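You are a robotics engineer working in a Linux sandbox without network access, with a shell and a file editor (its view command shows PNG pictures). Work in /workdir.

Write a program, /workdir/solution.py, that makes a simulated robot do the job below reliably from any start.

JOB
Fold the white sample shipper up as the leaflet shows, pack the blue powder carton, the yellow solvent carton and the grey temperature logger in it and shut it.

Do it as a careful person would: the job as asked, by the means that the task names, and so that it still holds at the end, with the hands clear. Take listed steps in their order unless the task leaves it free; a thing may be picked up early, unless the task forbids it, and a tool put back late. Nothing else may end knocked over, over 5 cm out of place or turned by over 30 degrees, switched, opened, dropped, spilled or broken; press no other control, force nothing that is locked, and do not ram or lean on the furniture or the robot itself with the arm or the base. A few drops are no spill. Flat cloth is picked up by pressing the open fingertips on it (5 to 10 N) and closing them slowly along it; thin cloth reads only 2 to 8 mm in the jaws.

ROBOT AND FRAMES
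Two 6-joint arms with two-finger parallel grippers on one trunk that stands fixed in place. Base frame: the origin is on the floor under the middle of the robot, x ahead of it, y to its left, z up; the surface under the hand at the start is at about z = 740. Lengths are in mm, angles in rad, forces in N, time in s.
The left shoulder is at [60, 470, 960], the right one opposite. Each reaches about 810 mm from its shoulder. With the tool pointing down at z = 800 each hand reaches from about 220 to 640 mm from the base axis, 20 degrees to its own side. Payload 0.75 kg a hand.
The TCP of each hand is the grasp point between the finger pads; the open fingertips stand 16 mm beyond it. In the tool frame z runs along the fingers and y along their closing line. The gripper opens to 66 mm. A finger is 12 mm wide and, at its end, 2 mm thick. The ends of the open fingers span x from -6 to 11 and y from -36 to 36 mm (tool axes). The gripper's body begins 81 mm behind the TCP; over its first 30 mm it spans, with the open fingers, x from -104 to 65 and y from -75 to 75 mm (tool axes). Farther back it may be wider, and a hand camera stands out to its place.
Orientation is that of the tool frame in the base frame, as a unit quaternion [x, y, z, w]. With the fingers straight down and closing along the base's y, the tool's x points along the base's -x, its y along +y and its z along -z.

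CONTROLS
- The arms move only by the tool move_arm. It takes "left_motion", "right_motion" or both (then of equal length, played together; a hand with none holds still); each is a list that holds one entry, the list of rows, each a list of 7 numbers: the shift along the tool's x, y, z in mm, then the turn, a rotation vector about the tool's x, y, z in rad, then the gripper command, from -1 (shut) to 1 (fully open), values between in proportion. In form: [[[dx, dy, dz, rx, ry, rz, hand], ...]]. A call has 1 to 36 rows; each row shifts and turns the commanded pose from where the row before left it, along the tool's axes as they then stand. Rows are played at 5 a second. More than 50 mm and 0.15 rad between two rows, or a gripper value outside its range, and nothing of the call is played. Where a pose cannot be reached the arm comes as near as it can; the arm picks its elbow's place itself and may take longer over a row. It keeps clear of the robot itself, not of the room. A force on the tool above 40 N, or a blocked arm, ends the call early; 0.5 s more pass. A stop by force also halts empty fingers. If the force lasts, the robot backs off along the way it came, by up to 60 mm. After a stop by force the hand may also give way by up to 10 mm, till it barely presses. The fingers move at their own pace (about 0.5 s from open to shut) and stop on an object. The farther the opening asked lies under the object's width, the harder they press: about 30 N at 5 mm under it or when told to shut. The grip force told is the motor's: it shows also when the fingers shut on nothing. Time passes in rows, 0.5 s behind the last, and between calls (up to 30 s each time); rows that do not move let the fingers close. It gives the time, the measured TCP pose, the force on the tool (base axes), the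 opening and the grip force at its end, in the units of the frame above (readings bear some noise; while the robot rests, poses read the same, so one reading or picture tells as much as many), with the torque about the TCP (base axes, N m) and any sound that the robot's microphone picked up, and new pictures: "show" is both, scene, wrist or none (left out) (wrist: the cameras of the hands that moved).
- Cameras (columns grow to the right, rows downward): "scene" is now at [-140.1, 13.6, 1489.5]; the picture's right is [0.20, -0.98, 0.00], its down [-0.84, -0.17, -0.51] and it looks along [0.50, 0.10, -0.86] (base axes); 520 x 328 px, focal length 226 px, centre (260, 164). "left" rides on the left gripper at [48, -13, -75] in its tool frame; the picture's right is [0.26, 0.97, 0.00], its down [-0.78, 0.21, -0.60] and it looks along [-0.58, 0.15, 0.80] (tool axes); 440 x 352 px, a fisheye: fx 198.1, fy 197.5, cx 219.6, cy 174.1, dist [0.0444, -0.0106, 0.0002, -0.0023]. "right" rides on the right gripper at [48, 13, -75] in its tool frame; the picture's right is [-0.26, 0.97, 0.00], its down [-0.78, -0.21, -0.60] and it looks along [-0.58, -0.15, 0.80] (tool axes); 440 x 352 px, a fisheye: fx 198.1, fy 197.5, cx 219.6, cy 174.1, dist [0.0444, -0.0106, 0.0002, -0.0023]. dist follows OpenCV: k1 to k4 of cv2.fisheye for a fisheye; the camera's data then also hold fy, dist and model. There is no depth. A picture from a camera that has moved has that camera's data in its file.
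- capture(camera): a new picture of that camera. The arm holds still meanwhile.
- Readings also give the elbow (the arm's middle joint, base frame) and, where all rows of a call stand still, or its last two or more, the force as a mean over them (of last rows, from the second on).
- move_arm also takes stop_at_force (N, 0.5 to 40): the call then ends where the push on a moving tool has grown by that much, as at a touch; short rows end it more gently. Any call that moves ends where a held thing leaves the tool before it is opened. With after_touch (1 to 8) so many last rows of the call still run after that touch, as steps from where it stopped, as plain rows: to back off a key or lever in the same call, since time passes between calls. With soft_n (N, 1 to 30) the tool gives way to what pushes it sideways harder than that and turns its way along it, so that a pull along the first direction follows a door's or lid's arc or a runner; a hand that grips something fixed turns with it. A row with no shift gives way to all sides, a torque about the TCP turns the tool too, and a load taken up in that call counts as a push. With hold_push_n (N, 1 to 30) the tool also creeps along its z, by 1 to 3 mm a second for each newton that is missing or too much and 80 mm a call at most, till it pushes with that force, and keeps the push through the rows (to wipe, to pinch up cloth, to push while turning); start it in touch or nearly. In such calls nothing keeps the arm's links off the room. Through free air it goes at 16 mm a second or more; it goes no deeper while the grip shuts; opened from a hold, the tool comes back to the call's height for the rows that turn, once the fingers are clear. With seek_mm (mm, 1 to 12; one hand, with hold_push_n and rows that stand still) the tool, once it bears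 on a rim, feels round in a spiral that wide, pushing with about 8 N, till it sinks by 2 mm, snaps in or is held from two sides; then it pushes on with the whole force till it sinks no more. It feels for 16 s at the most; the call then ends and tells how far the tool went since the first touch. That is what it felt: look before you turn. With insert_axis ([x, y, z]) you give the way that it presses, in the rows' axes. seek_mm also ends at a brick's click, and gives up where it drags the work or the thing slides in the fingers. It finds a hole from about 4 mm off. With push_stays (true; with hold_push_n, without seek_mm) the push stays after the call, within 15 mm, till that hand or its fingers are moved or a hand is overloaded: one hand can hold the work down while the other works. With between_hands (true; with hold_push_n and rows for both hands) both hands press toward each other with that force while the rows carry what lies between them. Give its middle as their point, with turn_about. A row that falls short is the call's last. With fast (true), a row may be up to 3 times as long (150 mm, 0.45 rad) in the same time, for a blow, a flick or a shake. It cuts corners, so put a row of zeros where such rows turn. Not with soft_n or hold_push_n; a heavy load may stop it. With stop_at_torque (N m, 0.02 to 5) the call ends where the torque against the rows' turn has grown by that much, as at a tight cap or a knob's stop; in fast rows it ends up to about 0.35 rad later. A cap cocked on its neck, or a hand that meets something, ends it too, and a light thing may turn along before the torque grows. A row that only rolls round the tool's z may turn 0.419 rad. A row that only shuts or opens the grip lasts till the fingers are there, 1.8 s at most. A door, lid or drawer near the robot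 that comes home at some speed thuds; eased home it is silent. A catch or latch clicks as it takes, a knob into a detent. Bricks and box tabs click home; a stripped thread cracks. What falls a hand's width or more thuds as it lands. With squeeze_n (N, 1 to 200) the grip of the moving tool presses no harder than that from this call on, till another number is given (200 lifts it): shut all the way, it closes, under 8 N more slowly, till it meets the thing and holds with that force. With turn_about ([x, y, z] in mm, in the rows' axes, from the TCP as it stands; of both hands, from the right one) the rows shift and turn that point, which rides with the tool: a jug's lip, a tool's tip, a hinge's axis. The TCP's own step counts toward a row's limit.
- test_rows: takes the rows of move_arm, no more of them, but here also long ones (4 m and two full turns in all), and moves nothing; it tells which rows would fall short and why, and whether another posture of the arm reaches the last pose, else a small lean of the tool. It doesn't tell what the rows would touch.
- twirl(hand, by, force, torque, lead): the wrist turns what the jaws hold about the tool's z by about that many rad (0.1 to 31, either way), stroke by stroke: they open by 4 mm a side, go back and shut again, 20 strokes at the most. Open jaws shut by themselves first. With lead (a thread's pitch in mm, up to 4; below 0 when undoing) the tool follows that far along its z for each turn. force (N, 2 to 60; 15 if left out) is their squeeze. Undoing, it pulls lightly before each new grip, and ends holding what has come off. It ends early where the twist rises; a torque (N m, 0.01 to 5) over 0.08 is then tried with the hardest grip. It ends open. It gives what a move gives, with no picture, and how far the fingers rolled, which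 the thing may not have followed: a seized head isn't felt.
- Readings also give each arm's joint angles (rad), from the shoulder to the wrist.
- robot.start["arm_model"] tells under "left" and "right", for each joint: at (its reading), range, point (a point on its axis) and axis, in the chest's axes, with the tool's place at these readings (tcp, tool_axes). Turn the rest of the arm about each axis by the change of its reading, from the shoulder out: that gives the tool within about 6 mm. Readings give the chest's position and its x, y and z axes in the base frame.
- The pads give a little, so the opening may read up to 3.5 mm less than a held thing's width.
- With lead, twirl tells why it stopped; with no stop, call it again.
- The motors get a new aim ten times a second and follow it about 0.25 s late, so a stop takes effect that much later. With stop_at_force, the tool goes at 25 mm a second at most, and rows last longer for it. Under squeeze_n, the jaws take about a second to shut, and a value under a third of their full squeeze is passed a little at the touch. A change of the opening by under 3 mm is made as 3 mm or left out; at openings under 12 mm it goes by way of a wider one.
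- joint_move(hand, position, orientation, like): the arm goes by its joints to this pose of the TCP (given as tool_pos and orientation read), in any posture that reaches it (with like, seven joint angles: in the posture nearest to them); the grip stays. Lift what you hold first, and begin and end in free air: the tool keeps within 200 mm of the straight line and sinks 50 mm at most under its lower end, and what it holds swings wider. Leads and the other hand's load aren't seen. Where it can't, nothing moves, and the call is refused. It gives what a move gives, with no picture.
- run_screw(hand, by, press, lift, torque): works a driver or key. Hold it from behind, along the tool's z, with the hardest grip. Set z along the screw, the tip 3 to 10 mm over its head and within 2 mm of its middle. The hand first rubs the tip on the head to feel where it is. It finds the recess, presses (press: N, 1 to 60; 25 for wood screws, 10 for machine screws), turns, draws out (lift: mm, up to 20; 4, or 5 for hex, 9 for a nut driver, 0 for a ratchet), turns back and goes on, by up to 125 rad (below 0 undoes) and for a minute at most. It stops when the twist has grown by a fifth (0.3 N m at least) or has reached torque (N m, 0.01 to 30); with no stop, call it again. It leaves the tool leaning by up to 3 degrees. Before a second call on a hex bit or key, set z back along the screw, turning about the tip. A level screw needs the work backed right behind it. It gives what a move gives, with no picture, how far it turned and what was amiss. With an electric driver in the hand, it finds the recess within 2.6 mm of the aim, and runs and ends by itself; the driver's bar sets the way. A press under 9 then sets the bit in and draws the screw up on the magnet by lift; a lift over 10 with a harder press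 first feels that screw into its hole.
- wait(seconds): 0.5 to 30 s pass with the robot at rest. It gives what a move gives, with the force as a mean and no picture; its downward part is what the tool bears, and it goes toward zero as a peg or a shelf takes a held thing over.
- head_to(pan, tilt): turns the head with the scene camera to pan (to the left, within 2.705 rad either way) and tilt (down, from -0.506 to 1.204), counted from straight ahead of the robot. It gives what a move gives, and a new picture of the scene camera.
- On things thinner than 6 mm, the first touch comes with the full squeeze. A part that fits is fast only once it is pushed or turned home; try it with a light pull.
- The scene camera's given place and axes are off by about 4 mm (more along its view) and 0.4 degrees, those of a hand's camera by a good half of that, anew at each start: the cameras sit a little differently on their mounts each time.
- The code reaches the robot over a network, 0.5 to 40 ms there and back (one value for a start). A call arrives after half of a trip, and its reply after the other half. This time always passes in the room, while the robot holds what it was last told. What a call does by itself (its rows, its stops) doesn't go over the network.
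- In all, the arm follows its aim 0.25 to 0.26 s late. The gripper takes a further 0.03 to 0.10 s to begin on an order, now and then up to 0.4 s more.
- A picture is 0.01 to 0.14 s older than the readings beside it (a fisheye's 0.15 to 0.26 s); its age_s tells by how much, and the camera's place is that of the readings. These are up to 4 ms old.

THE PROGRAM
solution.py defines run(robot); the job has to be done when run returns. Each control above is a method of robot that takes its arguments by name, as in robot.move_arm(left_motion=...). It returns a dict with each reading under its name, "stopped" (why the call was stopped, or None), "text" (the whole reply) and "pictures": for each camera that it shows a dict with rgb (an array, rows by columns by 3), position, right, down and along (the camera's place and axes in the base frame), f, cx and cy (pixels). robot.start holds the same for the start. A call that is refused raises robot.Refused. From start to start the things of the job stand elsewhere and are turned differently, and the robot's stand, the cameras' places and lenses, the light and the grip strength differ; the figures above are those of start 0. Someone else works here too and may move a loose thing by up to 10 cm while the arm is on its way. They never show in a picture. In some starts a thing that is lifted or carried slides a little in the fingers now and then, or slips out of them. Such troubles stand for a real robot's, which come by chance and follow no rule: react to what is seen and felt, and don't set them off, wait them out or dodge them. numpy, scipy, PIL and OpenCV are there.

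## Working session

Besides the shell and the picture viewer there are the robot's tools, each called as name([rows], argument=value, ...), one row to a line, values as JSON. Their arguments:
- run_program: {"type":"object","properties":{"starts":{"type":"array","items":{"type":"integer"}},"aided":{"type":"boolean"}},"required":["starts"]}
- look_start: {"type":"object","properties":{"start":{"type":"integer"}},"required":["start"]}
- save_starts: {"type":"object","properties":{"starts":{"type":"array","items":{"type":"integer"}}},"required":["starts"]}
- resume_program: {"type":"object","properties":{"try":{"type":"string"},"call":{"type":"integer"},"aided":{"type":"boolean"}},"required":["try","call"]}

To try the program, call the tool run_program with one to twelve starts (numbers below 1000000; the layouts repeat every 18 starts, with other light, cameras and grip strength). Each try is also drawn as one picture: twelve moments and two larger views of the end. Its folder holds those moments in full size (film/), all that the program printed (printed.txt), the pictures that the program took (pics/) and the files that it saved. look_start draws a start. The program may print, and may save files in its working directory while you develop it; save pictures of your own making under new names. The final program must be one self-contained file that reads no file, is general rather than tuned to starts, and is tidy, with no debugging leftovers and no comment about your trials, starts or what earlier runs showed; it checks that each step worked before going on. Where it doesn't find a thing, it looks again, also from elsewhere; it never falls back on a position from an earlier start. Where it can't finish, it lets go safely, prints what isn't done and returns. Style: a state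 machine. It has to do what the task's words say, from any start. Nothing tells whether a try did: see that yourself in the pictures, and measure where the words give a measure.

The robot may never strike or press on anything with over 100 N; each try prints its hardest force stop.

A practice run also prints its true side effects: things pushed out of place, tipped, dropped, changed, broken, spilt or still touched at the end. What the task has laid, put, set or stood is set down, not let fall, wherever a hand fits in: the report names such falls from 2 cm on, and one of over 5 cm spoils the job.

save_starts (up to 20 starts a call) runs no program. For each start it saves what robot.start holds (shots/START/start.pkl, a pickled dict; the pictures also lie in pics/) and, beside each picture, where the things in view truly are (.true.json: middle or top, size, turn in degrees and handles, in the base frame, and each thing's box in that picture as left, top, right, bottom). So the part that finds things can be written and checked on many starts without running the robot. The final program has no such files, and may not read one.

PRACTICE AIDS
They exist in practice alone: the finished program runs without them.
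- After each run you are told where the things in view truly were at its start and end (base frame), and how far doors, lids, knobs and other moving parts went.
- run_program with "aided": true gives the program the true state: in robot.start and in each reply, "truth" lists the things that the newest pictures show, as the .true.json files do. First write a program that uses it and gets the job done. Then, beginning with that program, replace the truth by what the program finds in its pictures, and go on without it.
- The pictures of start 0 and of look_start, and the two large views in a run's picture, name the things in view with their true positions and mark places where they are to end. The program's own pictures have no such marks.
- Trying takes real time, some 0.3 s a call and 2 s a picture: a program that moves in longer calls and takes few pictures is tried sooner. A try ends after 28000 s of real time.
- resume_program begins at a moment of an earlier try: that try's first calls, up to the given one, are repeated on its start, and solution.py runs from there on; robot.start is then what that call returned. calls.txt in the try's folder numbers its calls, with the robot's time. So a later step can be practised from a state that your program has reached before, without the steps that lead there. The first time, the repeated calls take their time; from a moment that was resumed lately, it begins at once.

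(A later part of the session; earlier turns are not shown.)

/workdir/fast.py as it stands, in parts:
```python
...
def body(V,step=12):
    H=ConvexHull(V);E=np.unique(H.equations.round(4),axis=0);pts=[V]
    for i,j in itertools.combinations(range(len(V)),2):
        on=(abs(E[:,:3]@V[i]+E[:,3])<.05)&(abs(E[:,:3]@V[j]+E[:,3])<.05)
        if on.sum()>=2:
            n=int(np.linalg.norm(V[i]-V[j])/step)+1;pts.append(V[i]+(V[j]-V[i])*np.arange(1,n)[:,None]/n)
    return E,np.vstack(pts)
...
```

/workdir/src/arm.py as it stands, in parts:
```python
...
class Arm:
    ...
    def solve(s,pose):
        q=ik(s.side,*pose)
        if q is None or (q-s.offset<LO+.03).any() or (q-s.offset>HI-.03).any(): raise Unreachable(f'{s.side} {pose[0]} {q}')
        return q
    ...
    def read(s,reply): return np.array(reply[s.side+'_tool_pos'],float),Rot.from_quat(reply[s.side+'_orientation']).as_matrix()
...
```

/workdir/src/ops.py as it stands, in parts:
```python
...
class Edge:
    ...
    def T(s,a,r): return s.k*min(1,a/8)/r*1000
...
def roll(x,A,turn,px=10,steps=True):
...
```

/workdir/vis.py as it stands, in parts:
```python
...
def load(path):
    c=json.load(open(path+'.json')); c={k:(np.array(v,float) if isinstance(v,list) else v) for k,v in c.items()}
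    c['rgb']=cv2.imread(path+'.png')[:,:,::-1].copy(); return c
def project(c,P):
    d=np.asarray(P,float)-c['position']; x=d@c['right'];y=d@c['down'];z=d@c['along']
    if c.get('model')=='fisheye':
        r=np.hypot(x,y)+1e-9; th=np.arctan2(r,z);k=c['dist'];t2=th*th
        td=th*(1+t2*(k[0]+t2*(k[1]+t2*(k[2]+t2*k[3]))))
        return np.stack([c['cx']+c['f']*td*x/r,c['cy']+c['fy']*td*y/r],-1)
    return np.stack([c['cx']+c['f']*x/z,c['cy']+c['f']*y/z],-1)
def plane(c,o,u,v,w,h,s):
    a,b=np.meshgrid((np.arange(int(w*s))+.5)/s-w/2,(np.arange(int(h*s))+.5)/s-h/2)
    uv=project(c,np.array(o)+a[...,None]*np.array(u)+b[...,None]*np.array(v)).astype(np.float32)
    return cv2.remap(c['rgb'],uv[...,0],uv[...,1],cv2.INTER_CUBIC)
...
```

```bash
cd /workdir && cat runs/036_start2/printed.txt | cut -c1-220 | head -24; ls runs/035_start2/pics | grep png | tr '\n' ' ';  ls runs/027_start2/pics | grep png | tr '\n' ' '; ls runs/025_start2/pics | grep png | tr '\n' ' '; ls runs/035_start2; python3 - <<'E'
import cv2,numpy as np
fs=['036_start2/pics/167_left','036_start2/pics/169_right','036_start2/pics/170_right','036_start2/pics/172_right','036_start2/pics/176_right','036_start2/pics/178_left']
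ims=[cv2.imread('runs/'+f+'.png') for f in fs]
cv2.imwrite('tmp/a.png',np.vstack([np.hstack(ims[:3]),np.hstack(ims[3:])]))
E
```

```text
122   l err[ 1.1  1.4 -1.3] F[-15.  -7.  -3.] w20.0 
123 shift  r err[3.  0.2 2.6] F[10. 12. -4.] w8.1 | [385. -28.] 0.0 (744.0, 2) LFE=90 LS=89 FW=90 WT=79 IW=101 LBE=89 BW=42 RFE=90 RS=89 LW=85 LID=1 FL=59 RBE=90 RW=88
124   r err[ 0.9 -1.6  2.8] F[-2. -2. -6.] w30.3 | [384. -29.] 0.0  LFE=90 LS=89 FW=89 WT=78 IW=100 LBE=89 BW=42 RFE=90 RS=89 LW=85 LID=1 FL=59 RBE=90 RW=88
125 pick  r err[ 1.3 -2.6  0.1] F[-2. -1. -6.] w0.0 
126 put  r err[-0.2 -0.2  2.3] F[-2. -3. -7.] w38.9 | [384. -29.] 0.0  LFE=90 LS=89 FW=89 WT=78 IW=100 LBE=89 BW=42 RFE=90 RS=89 LW=85 LID=1 FL=59 RBE=90 RW=88
127 pick  r err[ 1.1 -1.7  0.5] F[-3. -2. -7.] w30.3 
128 put  r err[-0.9 -1.   1.7] F[-2. -3. -6.] w37.4 | [384. -29.] 0.0  LFE=90 LS=89 FW=89 WT=78 IW=100 LBE=89 BW=42 RFE=90 RS=89 LW=85 LID=1 FL=59 RBE=90 RW=88
129 pick  r err[ 1.2 -1.6 -1.4] F[-2. -2. -8.] w30.0 
130 put  r err[ 0.  -0.4  0.9] F[-1. -3. -5.] w37.0 | [384. -29.] 0.0  LFE=90 LS=89 FW=89 WT=78 IW=100 LBE=89 BW=42 RFE=90 RS=89 LW=85 LID=1 FL=59 RBE=90 RW=88
131 stop  r err[ 0.5 -1.4 -1.2] F[-8. -7.  4.] w0.0 
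132 behind  l err[-0.3  0.1 -2. ] F[-8.  5.  5.] w0.0 | [384. -27.] 0.0  LFE=90 LS=89 FW=89 WT=78 IW=100 LBE=89 BW=41 RFE=90 RS=89 LW=85 LID=1 FL=59 RBE=90 RW=88
133 upright  l err[ 2.3  0.6 -3. ] F[-6.  8.  3.] w0.0 | [385. -25.] 0.0 (759.0, 17) LFE=90 LS=89 FW=90 WT=78 IW=100 LBE=89 BW=82 RFE=90 RS=89 LW=85 LID=3 FL=59 RBE=90 RW=88
134 34  l err[3.8 0.8 3.1] F[-8. 13.  7.] w44.0 | [388. -27.] -1.0 (757.0, 15) LFE=90 LS=89 FW=90 WT=78 IW=101 LBE=99 BW=91 RFE=90 RS=89 LW=85 LID=28 FL=59 RBE=90 RW=88
135 50  l err[9.1 7.4 4.1] F[-10.  24.  15.] w53.6 | [396. -34.] -3.0 (753.0, 11) LFE=90 LS=89 FW=91 WT=78 IW=101 LBE=118 BW=92 RFE=90 RS=89 LW=85 LID=36 FL=36 RBE=90 RW=88
Traceback (most recent call last):
  File "solution.py", line 378, in run
    shut(x,L,R)
    ~~~~^^^^^^^
  File "solution.py", line 357, in shut
    x.go(p,show='both',tag='wings in',exp=dict(LID=65))
111_scene.png 113_right.png 113_scene.png 114_right.png 114_scene.png 115_left.png 115_scene.png 117_left.png 117_scene.png 119_scene.png 120_left.png 120_scene.png 122_right.png 122_scene.png 123_left.png 123_scene.png 125_left.png 125_scene.png 127_scene.png 128_left.png 128_scene.png 130_right.png 130_scene.png 131_right.png 131_scene.png 132_right.png 132_scene.png 133_left.png 133_scene.png 134_left.png 134_scene.png 135_left.png 135_right.png 135_scene.png 137_left.png 137_scene.png 139_left.png 139_scene.png 141_scene.png 142_left.png 142_scene.png 144_right.png 144_scene.png 145_left.png 145_scene.png 147_left.png 147_scene.png 149_scene.png 150_left.png 150_scene.png 151_left.png 151_scene.png 152_left.png 152_scene.png 154_scene.png 155_left.png 155_scene.png 051_right.png 051_scene.png 053_scene.png 054_right.png 054_scene.png 055_right.png 055_scene.png 058_scene.png 059_right.png 059_scene.png 060_right.png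 060_scene.png 061_right.png 061_scene.png 064_scene.png 065_right.png 065_scene.png 016_scene.png 018_left.png 018_scene.png 019_left.png 019_scene.png 020_left.png 020_scene.png 022_left.png 022_scene.png 023_left.png 023_scene.png 024_left.png 024_scene.png 027_scene.png 028_left.png 028_scene.png 030_scene.png 032_right.png 032_scene.png 033_right.png 033_scene.png 034_right.png 034_scene.png 036_right.png 036_scene.png 037_right.png 037_scene.png 038_right.png 038_scene.png 041_scene.png 042_right.png 042_scene.png 043_right.png 043_scene.png 044_right.png 044_scene.png 047_scene.png 048_right.png 048_scene.png calls.txt
film
film.png
pics
printed.txt
s100.pkl
s101.pkl
s103.pkl
s105.pkl
s107.pkl
s108.pkl
s109.pkl
s110.pkl
s111.pkl
s113.pkl
s115.pkl
s116.pkl
s117.pkl
s118.pkl
s120.pkl
s121.pkl
s78.pkl
s79.pkl
s80.pkl
s81.pkl
s83.pkl
s85.pkl
s86.pkl
s87.pkl
s88.pkl
s89.pkl
s91.pkl
s93.pkl
s94.pkl
s95.pkl
s96.pkl
s97.pkl
s98.pkl
s99.pkl
solution.py
```

View /workdir/tmp/a.png

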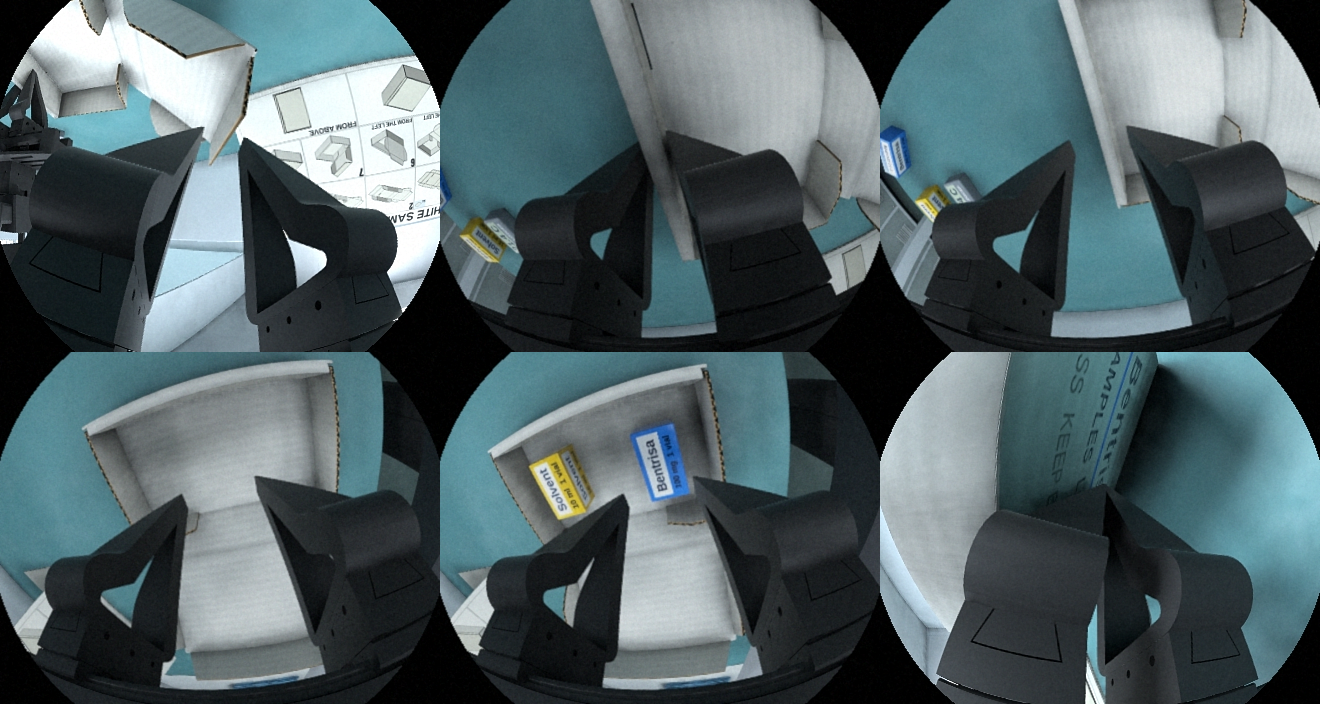

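```bash
cd /workdir
mkdir -p fin && cat > fin/a_geo.py <<'E'
"""Fold the sample shipper, pack the two cartons and the logger in it and shut it.

Lengths are in mm, angles in degrees and forces in N. The box frame has its origin under the
middle of the shipper's base, x along the long side and y toward the lid.
"""
import itertools

import cv2
import numpy as np
from scipy.spatial.transform import Rotation

TABLE = 740.0
CARD = 2.9
UP = np.array([0.0, 0.0, 1.0])
RAD = np.pi / 180


# ---------------------------------------------------------------------------- geometry

def sin(angle):
    return np.sin(angle * RAD)


def cos(angle):
    return np.cos(angle * RAD)


def bearing(vector):
    return np.arctan2(vector[1], vector[0]) / RAD


def wrap(angle, period=360):
    return (angle + period / 2) % period - period / 2


def unit(vectors):
    return vectors / (np.linalg.norm(vectors, axis=-1, keepdims=True) + 1e-9)


def rot(vector):
    """Rotation matrix of a rotation vector."""
    return cv2.Rodrigues(np.asarray(vector, float) * RAD)[0]


def rotvec(matrix):
    return Rotation.from_matrix(matrix).as_rotvec() / RAD


def rx(angle):
    return rot([angle, 0, 0])


def ry(angle):
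    return rot([0, angle, 0])


def rz(angle):
    return rot([0, 0, angle])


class Pose:
    """A rigid transform; `pose @ x` applies it to another pose or to points."""

    def __init__(self, p=(0, 0, 0), R=np.eye(3)):
        self.p, self.R = np.array(p, float), R

    def __matmul__(self, other):
        if isinstance(other, Pose):
            return Pose(self @ other.p, self.R @ other.R)
        return np.asarray(other, float) @ self.R.T + self.p

    def inverse(self):
        return Pose(-self.p @ self.R, self.R.T)

    def shifted(self, shift):
        return Pose(self.p + shift, self.R)

    def toward(self, other, part):
        turn = rotvec(self.R.T @ other.R)
        return Pose(self.p + (other.p - self.p) * part, self.R @ rot(turn * part))

    def distance(self, other):
        """Length of the shift and size of the turn that lead to the other pose."""
        return np.linalg.norm(other.p - self.p), np.linalg.norm(rotvec(self.R.T @ other.R))


def about(point, R):
    """The turn R about a point."""
    return Pose(point - R @ np.asarray(point, float), R)


def on_table(x, y, yaw):
    return Pose((x, y, TABLE), rz(yaw))


# ---------------------------------------------------------------------------- kinematics

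SIGN = {'left': -1.0, 'right': 1.0}
JOINT_LOW = np.array([-173.0, -102.0, 4.0, -173.0, -103.0, -173.0])
JOINT_HIGH = np.array([173.0, 68.3, 176.0, 173.0, 124.0, 173.0])
UPPER_ARM, FOREARM, HAND = np.array([60.0, 0.0, 300.0]), 300.0, 199.7


def shoulder(side):
    return np.array([60.0, -470.0 * SIGN[side], 960.0])


def chain(side, q):
    """The tool's pose, the joints' axes and a point on each axis."""
    sign, origin = SIGN[side], shoulder(side)
    waist = rz(sign * q[0])
    upper = waist @ ry(q[1])
    lower = upper @ ry(q[2])
    rolled = lower @ rz(sign * q[3])
    bent = rolled @ ry(q[4])
    elbow = origin + upper @ UPPER_ARM
    wrist = elbow + lower[:, 2] * FOREARM
    axes = np.array([sign * UP, waist[:, 1], waist[:, 1], sign * lower[:, 2], rolled[:, 1], sign * bent[:, 2]])
    tool = Pose(wrist + bent[:, 2] * HAND, bent @ rz(sign * q[5]))
    return tool, axes, np.array([origin, origin, elbow, wrist, wrist, wrist])


def forward(side, q):
    return chain(side, q)[0]


def inverse(side, tool):
    """Joint angles with the elbow up, or None where the wrist is too far away."""
    sign, upper = SIGN[side], np.linalg.norm(UPPER_ARM)
    wrist = tool.p - tool.R[:, 2] * HAND - shoulder(side)
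    bend_cos = (wrist @ wrist - upper ** 2 - FOREARM ** 2) / (2 * upper * FOREARM)
    if abs(bend_cos) > 1:
        return None
    bend, crank = np.arccos(bend_cos) / RAD, bearing(UPPER_ARM[::-2])
    lift = bearing([wrist[2], np.hypot(*wrist[:2])]) - bearing([upper + FOREARM * bend_cos, FOREARM * sin(bend)])
    rest = (rz(bearing(wrist)) @ ry(lift + bend)).T @ tool.R
    return np.array([sign * bearing(wrist), lift - crank, bend + crank, sign * bearing(rest[:, 2]),
                     np.arccos(np.clip(rest[2, 2], -1, 1)) / RAD, sign * bearing([-rest[2, 0], rest[2, 1]])])


def read_tool(reply, side):
    return Pose(reply[side + '_tool_pos'], Rotation.from_quat(reply[side + '_orientation']).as_matrix())


# ---------------------------------------------------------------------------- the things

def symmetric(half):
    return half + mirrored(half)


def mirrored(outline):
    return [(-x, y) for x, y in outline[::-1]]


SIDE = [(86.5, -55.7), (130, -55.7), (130, 55.7), (86.5, 55.7)]
FRONT_EAR = [(90, -111), (118.5, -111), (128.1, -91.7), (128.1, -55.6), (90, -55.6)]
BACK_EAR = [(90, 55.8), (128.1, 55.8), (128.1, 85.4), (118.2, 105.6), (90, 105.6)]
WING = [(81.9, 108.2), (91.4, 110.7), (98.1, 116.1), (106.6, 126.7), (117.5, 146.5), (117.5, 189.7), (81.9, 203.2)]
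INNER_WALL = [(31, -149.9), (32, -152.9), (63, -152.9), (64, -149.9), (81.4, -149.9), (84.2, -108.8)]

# panel: its parent, a point on its crease, the way it points when flat, its outline when flat
SHIPPER = {
    'base': (None, (0, 0), (0, 0), symmetric([(86.5, -59), (86.5, 59)])),
    'left side': ('base', (-86.5, 0), (-1, 0), mirrored(SIDE)),
    'right side': ('base', (86.5, 0), (1, 0), SIDE),
    'left front ear': ('left side', (0, -55.6), (0, -1), mirrored(FRONT_EAR)),
    'right front ear': ('right side', (0, -55.6), (0, -1), FRONT_EAR),
    'left back ear': ('left side', (0, 55.8), (0, 1), mirrored(BACK_EAR)),
    'right back ear': ('right side', (0, 55.8), (0, 1), BACK_EAR),
    'front wall': ('base', (0, -59), (0, -1), symmetric([(88.3, -102), (88.3, -59)])),
    'wall top': ('front wall', (0, -102), (0, -1), symmetric([(84.5, -108.8), (84.5, -102)])),
    'inner wall': ('wall top', (0, -108.8), (0, -1), symmetric(INNER_WALL)),
    'back wall': ('base', (0, 59), (0, 1), symmetric([(87, 59), (87, 102.2)])),
    'lid': ('back wall', (0, 102.2), (0, 1), symmetric([(83, 102.2), (83, 210.2)])),
    'left wing': ('lid', (-81.9, 0), (-1, 0), mirrored(WING)),
    'right wing': ('lid', (81.9, 0), (1, 0), WING),
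    'flap': ('lid', (0, 210.2), (0, 1), symmetric([(77.7, 210.2), (65.9, 244.9)])),
}
BLANK_MIDDLE = np.array([0.0, 46.0, 0.0])
ITEM_SIZES = {'logger': (62, 34, 18), 'blue carton': (58, 32, 31), 'yellow carton': (58, 32, 31)}


class Body:
    """A tree of hinged flat panels on the table; `state` holds x, y, yaw and the hinge angles."""

    def __init__(self, name, panels, thickness):
        self.name, self.panels, self.thickness = name, panels, thickness
        self.hinges = [panel for panel in panels if panels[panel][0]]
        self.state = dict.fromkeys(['x', 'y', 'yaw'] + self.hinges, 0.0)
        self.doubt = dict.fromkeys(self.state, 0.05)
        self.rims = {panel: self._rim(np.array(spec[3], float)) for panel, spec in panels.items()}

    @staticmethod
    def _rim(outline, spacing=5):
        """Points along an outline with its direction there, and which of them are corners."""
        points, ways, corners = [], [], []
        for start, end in zip(outline, np.roll(outline, -1, 0)):
            count = max(1, int(np.linalg.norm(end - start) / spacing))
            for k in range(count):
                points.append([*(start + (end - start) * k / count), 0])
                ways.append([*unit(end - start), 0])
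                corners.append(k == 0)
        return np.array(points), np.array(ways), np.array(corners)

    def __getitem__(self, key):
        return self.state[key]

    def expect(self, values, doubt):
        """Take these values as the best guess, with a standard deviation."""
        self.state.update(values)
        self.doubt.update(dict.fromkeys(values, doubt))

    @property
    def pose(self):
        return on_table(self['x'], self['y'], self['yaw'])

    def crease(self, panel):
        """A point and the axis of a panel's hinge when flat."""
        _, point, way, _ = self.panels[panel]
        return np.array([*point, self.thickness / 2]), np.array([way[1], -way[0], 0.0])

    def frames(self, changes=None):
        """For each panel, the transform from the flat blank to the robot's base frame."""
        state = {**self.state, **(changes or {})}
        frames = {}
        for panel, (parent, *_) in self.panels.items():
            if parent is None:
                frames[panel] = on_table(state['x'], state['y'], state['yaw'])
            else:
                point, axis = self.crease(panel)
                frames[panel] = frames[parent] @ about(point, rot(axis * state[panel]))
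        return frames

    def carries(self, hinge, panel):
        return panel is not None and (panel == hinge or self.carries(hinge, self.panels[panel][0]))

    def points(self, changes=None):
        """Points on the panels' edges, in the base frame."""
        frames = self.frames(changes)
        return np.vstack([frames[panel] @ (rim[0] + UP * height)
                          for panel, rim in self.rims.items() for height in (0, self.thickness)])


def make_item(name):
    length, width, height = ITEM_SIZES[name]
    outline = symmetric([(length / 2, -width / 2), (length / 2, width / 2)])
    return Body(name, {'base': (None, (0, 0), (0, 0), outline)}, height)

E
python3 - <<'E'
import cv2,numpy as np,json,glob
# close-ups of the items in wrist + scene pictures
import sys
from vis import *
rows=[]
for n in (0,1,5,7,12,15):
    row=[]
    for cam in ('scene','right'):
        c=load(f'shots/{n}/pics/000_{cam}');T={t['name']:t for t in json.load(open(f'shots/{n}/pics/000_scene.true.json'))['things']}
        for k in ('blue powder carton','yellow solvent carton','grey temperature logger'):
            u,v=project(c,T[k]['centre']);r=14 if cam=='scene' else 32
            im=cv2.getRectSubPix(c['rgb'],(2*r,2*r),(float(np.clip(u,0,500)),float(np.clip(v,0,340))));row.append(cv2.resize(im,(170,170),interpolation=cv2.INTER_NEAREST))
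    rows.append(np.hstack(row))
cv2.imwrite('tmp/a.png',np.vstack(rows)[:,:,::-1])
E
```

```text
(no output)
```

View /workdir/tmp/a.png

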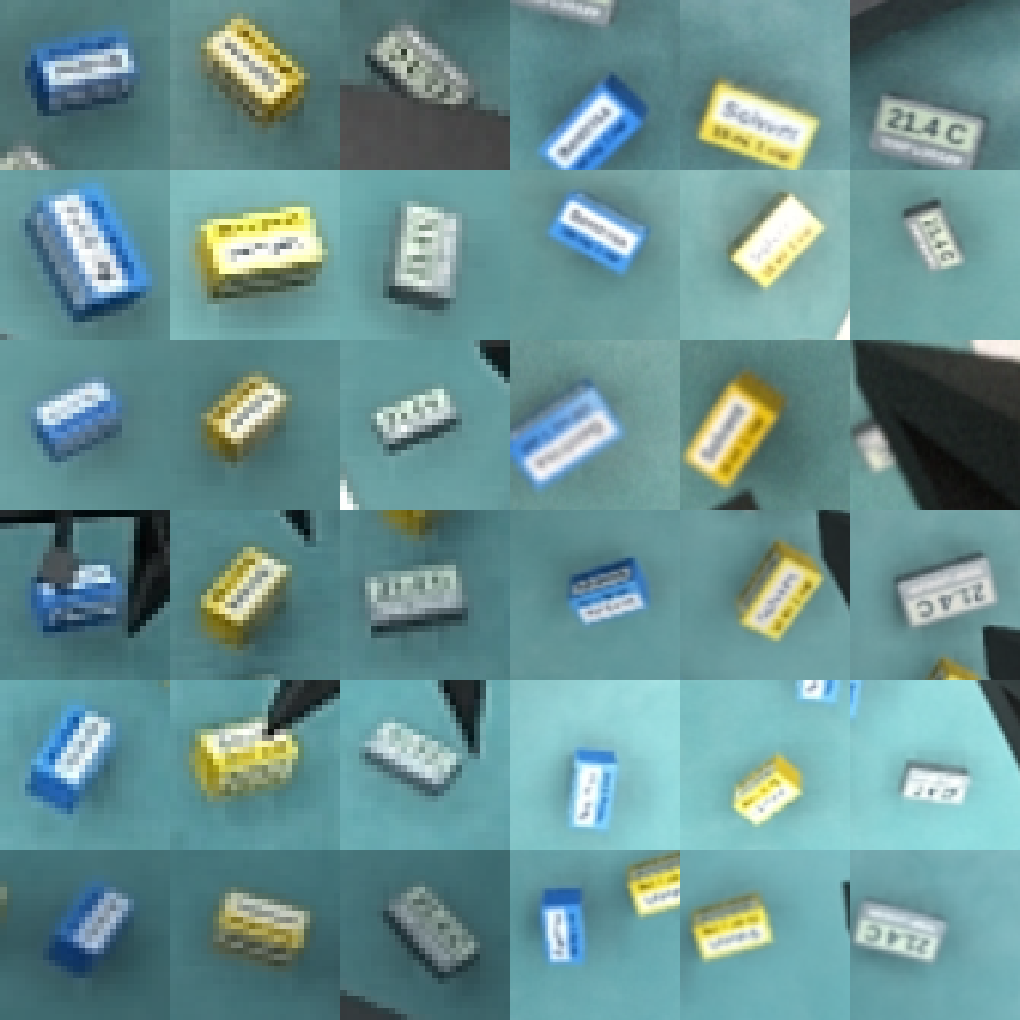

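```bash
cd /workdir && cat > fin/b_vis.py <<'E'
# ---------------------------------------------------------------------------- pictures

MAP_STEP = 4.0
MAP_X, MAP_Y = np.arange(40, 960, MAP_STEP), np.arange(-640, 760, MAP_STEP)
MAP_POINTS = np.stack([*np.meshgrid(MAP_X, MAP_Y, indexing='ij'), np.full((len(MAP_X), len(MAP_Y)), TABLE)], -1)


def sample(image, pixels):
    """Bilinear lookup at (column, row) positions; zero outside the image."""
    flat = pixels.reshape(len(pixels), -1, 2).astype(np.float32)
    return cv2.remap(image, flat[..., 0], flat[..., 1], cv2.INTER_LINEAR).reshape(pixels.shape[:-1] + image.shape[2:])


def map_pixels(points):
    return (points[..., 1::-1] - [MAP_Y[0], MAP_X[0]]) / MAP_STEP


def ramp(values, low, high):
    return np.clip((values - low) / (high - low), 0, 1).astype(np.float32)


def picture_pose(picture):
    axes = np.array([picture['right'], picture['down'], picture['along']], float).T
    return Pose(picture['position'], Rotation.from_matrix(axes).as_matrix())


class View:
    """One picture, with soft masks for the teal table, white card, and blue and yellow print."""

    def __init__(self, camera, picture, mount):
        self.camera = camera
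        self.focal = np.array([picture['f'], picture.get('fy', picture['f'])])
        self.centre = np.array([picture['cx'], picture['cy']])
        self.fisheye = picture.get('dist')
        self.read = self.pose = picture_pose(picture)
        self.joints = None if mount is None else inverse(camera, self.read @ mount.inverse())
        self.jitter = np.zeros(6)
        self.rgb = np.asarray(picture['rgb'], np.float32)
        self._classify()

    def _classify(self):
        smooth = cv2.GaussianBlur(self.rgb, (0, 0), 0.5 if self.fisheye is None else 1.0) + 4
        red, green, blue = np.moveaxis(smooth, -1, 0)
        cyan, cold = np.log(green / red), np.log(blue / green)
        likely = (cyan > 0.17) & (cyan < 0.9) & (abs(cold) < 0.25) & (green > 50)
        on_work_area = self.project(MAP_POINTS[60:140, 95:280].reshape(-1, 3)).round().astype(int)
        on_work_area = on_work_area[((on_work_area >= 0) & (on_work_area < red.shape[::-1])).all(1)]
        area = np.zeros(red.shape, np.uint8)
        area[on_work_area[:, 1], on_work_area[:, 0]] = 1
        likely &= cv2.dilate(area, np.ones((5, 5), np.uint8)) > 0
        if likely.sum() < 300:
            self.table_colour = None
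            self.table = self.card = self.blue = self.yellow = np.zeros(red.shape, np.float32)
            return
        likely &= green > 0.65 * np.percentile(green[likely], 80)
        self.table_colour = colour = np.median(smooth[likely], axis=0)
        tint = np.log(colour[1] / colour[0])
        cyan, cold = cyan / tint, cold - np.log(colour[2] / colour[1])
        self.blue, self.yellow = ramp(cold, 0.12, 0.25) * ramp(blue / colour[2], 0.5, 0.7), ramp(-cold, 0.25, 0.5)
        self.yellow *= ramp(red / colour[0], 0.8, 1.2)
        self.table = ramp(cyan, 0.5, 0.8) * ramp(abs(cold), 0.2, 0.1) * ramp(green / colour[1], 0.4, 0.55)
        self.card = ramp(cyan, 0.7, 0.45) * ramp(red / colour[0], 1.1, 1.4)

    def project(self, points):
        local = (points - self.pose.p) @ self.pose.R
        across = np.hypot(local[..., 0], local[..., 1]) + 1e-9
        angle = np.minimum(np.arctan2(across, local[..., 2]), 1.45)
        if self.fisheye is None:
            radius = np.tan(angle)
        else:
            radius = angle * np.polyval([*self.fisheye[::-1], 1], angle ** 2)
        return self.centre + self.focal * local[..., :2] * (radius / across)[..., None]

    def from_above(self, mask):
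        """A mask laid out on the table's plane."""
        return sample(mask, self.project(MAP_POINTS))

    def shadow(self, points):
        """Where points appear to lie on the table's plane."""
        rays = points - self.pose.p
        return self.pose.p + rays * (TABLE - self.pose.p[2]) / np.minimum(rays[..., 2:], -1)

    def cover(self, body, frames):
        """Mask of the pixels that the body covers."""
        mask = np.zeros(self.rgb.shape[:2], np.uint8)
        for panel, (rim, _, _) in body.rims.items():
            for height in (0, body.thickness):
                pixels = self.project(frames[panel] @ (rim + UP * height))
                cv2.fillPoly(mask, [(pixels * 8).astype(np.int32)], 1, shift=3)
        return mask.astype(np.float32)


class Outline:
    """Points on a body's silhouette in a view, each with the outward direction in the picture."""

    def __init__(self, view, body, changes=None):
        frames = body.frames(changes)
        self.cover = view.cover(body, frames)
        parts = []
        for index, (panel, (rim, ways, corners)) in enumerate(body.rims.items()):
            frame = frames[panel]
            lower, normal = frame @ rim[~corners], frame.R[:, 2]
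            facing = np.sign((view.pose.p - lower) @ normal)
            parts.append((lower, lower + normal * body.thickness, ways[~corners] @ frame.R.T,
                          np.cross(ways[~corners], UP) @ frame.R.T, facing * normal[2], np.full(len(lower), index)))
        lower, upper, ways, outs, lit, panels = (np.concatenate(column) for column in zip(*parts))
        low, high = view.project(lower), view.project(upper)
        along = unit(view.project(lower + ways) - low)
        across = np.stack([along[:, 1], -along[:, 0]], 1)
        across *= np.sign(((view.project(lower + outs) - low) * across).sum(1))[:, None]
        use_upper = (((high - low) * across).sum(1) > 0)[:, None]
        points, pixels = np.where(use_upper, upper, lower), np.where(use_upper, high, low)
        keep = (sample(self.cover, pixels + 2.5 * across) < 0.1) & (lit > -0.35)
        keep &= ((pixels > 3) & (pixels < np.array(view.rgb.shape[1::-1]) - 4)).all(1)
        keep &= np.linalg.norm(points - view.pose.p, axis=1) > 45
        self.points, self.pixels, self.across, self.panels = points[keep], pixels[keep], across[keep], panels[keep]

    def find_edges(self, view, reach):
        """How far outward from each point card gives way to table, and where it does at all."""
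        steps = np.arange(-reach - 4, reach + 4.1, 0.5)
        line = self.pixels[:, None] + steps[:, None] * self.across[:, None]
        rgb, card, table = sample(view.rgb, line), sample(view.card, line), sample(view.table, line)
        tint = (rgb[..., 1] + rgb[..., 2]) / 2 - rgb[..., 0]
        signal = EDGE_MIX * tint - rgb[..., 0] * (1 - EDGE_MIX)
        rise = signal[:, 10:-6] - signal[:, 6:-10]
        inside = np.maximum(card[:, :-16], card[:, 4:-12])
        merit = rise * (inside > 0.5) * (table[:, 13:-3] > 0.5) * (table[:, 16:] > 0.3)
        merit *= 1 - 0.5 * (steps[8:-8] / (reach + 1)) ** 2
        best = np.clip(merit.argmax(1), 1, merit.shape[1] - 2)
        rows = np.arange(len(best))
        before, peak, after = (rise[rows, best + k] for k in (-1, 0, 1))
        found = (merit[rows, best] > 10) & (peak >= 0.9 * np.maximum(before, after))
        fine = np.clip(0.5 * (before - after) / np.minimum(before - 2 * peak + after, -1e-3), -1, 1)
        return steps[8:-8][best] + 0.5 * fine, found

    def agreement(self, view):
        """Counts of points with card inside and table outside, and of points that contradict this."""
        gap = 2 if view.fisheye is None else 5
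        inner, outer = self.pixels - gap * self.across, self.pixels + gap * self.across
        agree = sample(view.card, inner) * sample(view.table, outer)
        against = sample(view.table, inner) * sample(self.cover, inner) * sample(view.table, outer)
        return agree.sum(), against.sum()


EDGE_MIX = 0.5


class Eyes:
    """Fits bodies to pictures, and learns how the joints and cameras are off their readings.

    The errors of a camera are six joint offsets, its shift and turn on the mount, and the
    number of pixels by which bright card bleeds over an edge.
    """

    HAND_DOUBT = [1.2, 1.2, 1.2, 1.8, 1.8, 1.8, 1.5, 1.5, 1.5, 0.25, 0.25, 0.25, 0.4]
    SCENE_DOUBT = [1e-3] * 6 + [4, 4, 6, 0.4, 0.4, 0.4, 0.3]
    JITTER = np.array([0.7, 0.7, 0.7, 0.2, 0.2, 0.2])
    BLOCKS = {'left': slice(0, 13), 'right': slice(13, 26), 'scene': slice(26, 39)}

    def __init__(self, start):
        self.errors = np.zeros(39)
        self.cov = np.diag(np.square(2 * self.HAND_DOUBT + self.SCENE_DOUBT))
        self.mounts = {side: read_tool(start, side).inverse() @ picture_pose(start['pictures'][side]) for side in SIGN}

    def joint_offsets(self, side):
        return self.errors[self.BLOCKS[side]][:6].copy()

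    def view(self, camera, picture):
        view = View(camera, picture, self.mounts.get(camera))
        self._place(view, self.errors)
        return view

    def _place(self, view, errors):
        """Set the view's pose, and give the camera's twist for each error and each jitter."""
        own, pose, twists = errors[self.BLOCKS[view.camera]], view.read, np.zeros((18, 6))
        if view.joints is not None:
            tool, axes, origins = chain(view.camera, view.joints + own[:6])
            pose = tool @ self.mounts[view.camera]
            twists[:6] = np.hstack([np.cross(origins, axes), axes]) * RAD
        pose = pose @ Pose(own[6:9], rot(own[9:12]))
        view.pose = Pose(pose.p + view.jitter[:3], rot(view.jitter[3:]) @ pose.R)
        for first, axes in ((6, pose.R.T), (12, np.eye(3))):
            twists[first:first + 3, :3] = axes
            twists[first + 3:first + 6] = np.hstack([np.cross(view.pose.p, axes), axes]) * RAD
        return twists

    @staticmethod
    def _body_slopes(body, wrenches, panels):
        """How the outline's points move outward with each entry of the body's state."""
        frames = body.frames()
        turn = lambda point, axis: wrenches @ np.r_[np.cross(point, axis), axis] * RAD
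        slopes = [wrenches[:, 0], wrenches[:, 1], turn(body.pose.p, UP)]
        for hinge in body.hinges:
            point, axis = body.crease(hinge)
            carried = np.array([body.carries(hinge, panel) for panel in body.panels])
            slopes.append(turn(frames[hinge] @ point, frames[hinge].R @ axis) * carried[panels])
        return np.stack(slopes, 1)

    def fit(self, body, views, reaches=(10, 6, 3, 2, 2), learn=False):
        """Adjust the body's state to the silhouettes in the views; `learn` keeps the camera errors."""
        keys, size = list(body.state), len(body.state)
        prior = np.r_[self.errors, [body[key] for key in keys], np.zeros(6 * len(views))]
        guess = np.r_[prior[:39 + size], np.ravel([view.jitter for view in views])]
        stiffness = np.diag(np.r_[np.ones(39), list(body.doubt.values()), np.tile(self.JITTER, len(views))] ** -2.0)
        stiffness[:39, :39] = np.linalg.inv(self.cov)
        for reach in reaches:
            rows, misses, noise, spread = [np.zeros((0, len(guess)))], [[]], [[]], [[]]
            for number, view in enumerate(views):
                twists = self._place(view, guess)
                outline = Outline(view, body)
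                if not len(outline.points):
                    continue
                pixels = reach if view.fisheye else max(1.5, reach / 2)
                offsets, found = outline.find_edges(view, pixels)
                points, across = outline.points[found], outline.across[found]
                slope = np.stack([((view.project(points + step) - outline.pixels[found]) * across).sum(1)
                                  for step in np.eye(3) * 0.1], 1) / 0.1
                wrenches = np.hstack([slope, np.cross(points, slope)])
                block, own = self.BLOCKS[view.camera], 39 + size + 6 * number
                row = np.zeros((len(points), len(guess)))
                row[:, block] = np.c_[-wrenches @ twists[:12].T, np.ones(len(points))]
                row[:, 39:39 + size] = self._body_slopes(body, wrenches, outline.panels[found])
                row[:, own:own + 6] = -wrenches @ twists[12:].T
                rows.append(row)
                misses.append(offsets[found] - guess[block][12])
                noise.append(np.hypot(0.6, 0.8 * np.linalg.norm(slope, axis=1)))
                spread.append(np.full(len(points), pixels / 4))
            rows, misses, noise, spread = (np.concatenate(part) for part in (rows, misses, noise, spread))
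            step = np.zeros(len(guess))
            for tolerance in (3, 1.5, 1, 1):
                weight = 1 / (1 + ((misses - rows @ step) / (tolerance * np.maximum(spread, noise / 2))) ** 2) / noise ** 2
                normal = stiffness + rows.T @ (rows * weight[:, None])
                step = np.linalg.solve(normal, rows.T @ (weight * misses) + stiffness @ (prior - guess))
            guess += step
            body.state.update(zip(keys, guess[39:]))
            for view, jitter in zip(views, guess[39 + size:].reshape(-1, 6)):
                view.jitter = jitter.copy()
        cov = np.linalg.inv(normal)
        body.doubt.update(zip(keys, np.sqrt(np.diag(cov)[39:])))
        for view in views:
            self._place(view, guess)
        if learn:
            self.errors, self.cov = guess[:39], cov[:39, :39]
        return misses - rows @ step

    def learn_height(self, side, slopes, miss):
        """Take in that a fingertip which touches a known surface reads `miss` too low."""
        row = np.zeros(39)
        row[self.BLOCKS[side]][:6] = slopes
        gain = self.cov @ row / (row @ self.cov @ row + 0.7 ** 2)
        self.errors = self.errors + gain * miss
        self.cov = self.cov - np.outer(gain, row @ self.cov)


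def search(view, body, yaws, shifts):
    """Score the body's silhouette for these yaws and shifts on the table; best (score, x, y, yaw) first."""
    card, table = (cv2.GaussianBlur(view.from_above(mask), (0, 0), 0.8) for mask in (view.card, view.table))
    results = []
    for yaw in yaws:
        outline = Outline(view, body, {'yaw': yaw})
        if len(outline.points) < 10:
            continue
        spots = view.shadow(outline.points)[::2]
        ahead = np.stack([((view.project(spots + step) - outline.pixels[::2]) * outline.across[::2]).sum(1)
                          for step in np.eye(3)], 1) * [1, 1, 0]
        inner, outer = (map_pixels(spots + way * 8 * unit(ahead)) + shifts[:, None, ::-1] / MAP_STEP for way in (-1, 1))
        scores = (sample(card, inner) * sample(table, outer) - 0.7 * sample(table, inner)).sum(1)
        results.append((scores.max(), *(shifts[scores.argmax()] + [body['x'], body['y']]), yaw))
    return sorted(results, reverse=True)


def grid(reach, step):
    line = np.arange(-reach, reach + 0.1, step)
    return np.array(list(itertools.product(line, line)))

E
cat > tv.py <<'E'
import json,pickle,time,sys
exec(open('fin/a_geo.py').read());exec(open('fin/b_vis.py').read())
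np.set_printoptions(precision=2,suppress=True,linewidth=200,legacy='1.25')
def loadpic(path):
    c=json.load(open(path+'.json'));c['rgb']=cv2.imread(path+'.png')[:,:,::-1].copy();return c
def truth(n): return {t['name']:t for t in json.load(open(f'shots/{n}/pics/000_scene.true.json'))['things']}
def draw(view,body=None,k=2,masks=False):
    im=view.rgb.copy()
    if masks: im=np.stack([view.card*255,view.table*160+view.yellow*255,view.blue*255+view.table*100],-1).clip(0,255)
    im=cv2.resize(im.astype(np.uint8),None,fx=k,fy=k,interpolation=cv2.INTER_CUBIC)
    if body:
        o=Outline(view,body)
        if len(o.points):
            off,f=o.find_edges(view,2)
            for p,g in zip(o.pixels,f): cv2.circle(im,tuple(((p+.5)*k).astype(int)),1,(255,0,255) if g else (255,160,0),-1)
    return im[:,:,::-1]
def sheet(ims,n,name='tmp/a.png'):
    h=max(i.shape[0] for i in ims);w=max(i.shape[1] for i in ims)
    ims=[np.pad(i,((0,h-i.shape[0]),(0,w-i.shape[1]),(0,0))) for i in ims]
    while len(ims)%n: ims.append(ims[0]*0)
    cv2.imwrite(name,np.vstack([np.hstack(ims[i:i+n]) for i in range(0,len(ims),n)]))
E
cat > t1.py <<'E'
exec(open('tv.py').read())
ims=[]
for n in range(18):
    st=pickle.load(open(f'shots/{n}/start.pkl','rb'));E=Eyes(st);v=E.view('scene',st['pictures']['scene'])
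    b=Body('shipper',SHIPPER,CARD);b.expect(dict(x=420,y=200),20);t0=time.time()
    res=search(v,b,np.arange(-180,180,5),grid(260,8));t1=time.time()-t0
    s,x,y,yaw=res[0];other=[r for r in res if abs(wrap(r[3]-yaw))>40][0]
    b.expect(dict(x=x,y=y,yaw=yaw),20);r=E.fit(b,[v]);T=truth(n)['white sample shipper']
    print(n,v.table_colour,'score %.0f vs %.0f'%(s,other[0]),'coarse',np.array([x-T['centre'][0],y-T['centre'][1],wrap(yaw-T['yaw'])]),'fine',np.array([b['x']-T['centre'][0],b['y']-T['centre'][1],wrap(b['yaw']-T['yaw'])]),len(r),r.std().round(2),np.array(Outline(v,b).agreement(v)).round(),'%.1f %.1f'%(t1,time.time()-t0))
    ims.append(draw(v,b,1,True)[:260,20:500])
sheet(ims,3)
print(st['pictures']['left'].keys(),E.mounts['left'].p,E.mounts['left'].R)
E
python3 t1.py
```

```text
0 [ 95.91 140.2  139.8 ] score 56 vs 31 coarse [14.  5. -1.] fine [ 8.09 -0.27 -0.28] 158 0.15 [166.   0.] 1.1 1.2
1 [111.39 165.82 166.98] score 67 vs 32 coarse [0. 0. 0.] fine [ 2.07  4.15 -0.22] 150 0.15 [154.   0.] 1.0 1.0
2 [123.2  184.75 203.  ] score 60 vs 38 coarse [ 1. -1. -2.] fine [ 5.85 -6.63  0.44] 187 0.17 [186.   0.] 1.0 1.1
3 [114.99 179.54 186.31] score 60 vs 28 coarse [ 8. 14.  0.] fine [ 2.16 12.08  0.34] 143 0.14 [147.   0.] 1.0 1.0
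4 [109.53 159.63 158.39] score 56 vs 27 coarse [19.  7. -1.] fine [11.18  3.66 -0.17] 143 0.18 [141.   0.] 1.1 1.1
5 [ 95.93 143.79 145.61] score 66 vs 38 coarse [ 3.  7. -1.] fine [0.78 4.81 0.24] 179 0.12 [188.   0.] 1.1 1.1
6 [ 92.81 139.83 142.85] score 48 vs 31 coarse [4. 2. 0.] fine [-0.29 -3.08  0.35] 184 0.1 [181.   0.] 1.0 1.1
7 [ 87.26 133.8  138.05] score 72 vs 37 coarse [-2.  6. -2.] fine [ 3.56  1.77 -0.13] 177 0.16 [176.   0.] 1.0 1.0
8 [101.03 152.99 156.88] score 44 vs 31 coarse [ 6.  4. -2.] fine [ 5.34  1.25 -0.27] 129 0.15 [127.   0.] 1.0 1.1
9 [ 90.41 140.18 144.62] score 65 vs 32 coarse [ 4. -1. -1.] fine [ 3.09 -0.88 -0.97] 173 0.14 [174.   0.] 1.0 1.0
10 [104.1  153.98 158.71] score 63 vs 38 coarse [15.  8. -2.] fine [10.89  1.74  0.1 ] 196 0.14 [193.   0.] 1.0 1.0
11 [ 85.11 138.08 150.81] score 58 vs 36 coarse [ 8. 11. -2.] fine [7.95 4.63 0.3 ] 169 0.19 [169.   0.] 1.1 1.1
12 [105.   164.21 169.89] score 76 vs 37 coarse [ 5. 15.  0.] fine [0.55 8.69 0.34] 190 0.17 [191.   0.] 1.1 1.1
13 [ 86.94 135.98 141.57] score 75 vs 39 coarse [-1.  2.  0.] fine [ 3.77 -2.99 -0.52] 184 0.16 [185.   0.] 1.1 1.1
14 [ 89.62 139.78 144.07] score 58 vs 32 coarse [-5.  4.  0.] fine [-3.17  2.92  0.28] 149 0.18 [148.   0.] 1.1 1.1
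15 [ 73.27 119.21 124.36] score 37 vs 27 coarse [2. 1. 1.] fine [ 1.77 -2.13  1.09] 98 0.16 [96.  0.] 1.1 1.1
16 [115.61 166.73 162.86] score 70 vs 36 coarse [ 2.  2. -2.] fine [ 4.76  1.99 -0.03] 195 0.14 [190.   0.] 1.1 1.1
17 [ 97.16 149.29 147.67] score 56 vs 33 coarse [ 0. -3. -1.] fine [ 5.86 -0.41  0.38] 146 0.14 [148.   0.] 1.0 1.1
dict_keys(['position', 'right', 'down', 'along', 'f', 'cx', 'cy', 'fy', 'dist', 'model', 'age_s', 'rgb']) [ 48.08 -12.44 -75.49] [[ 0.26 -0.78 -0.57]
 [ 0.97  0.21  0.15]
 [-0.   -0.59  0.8 ]]
```

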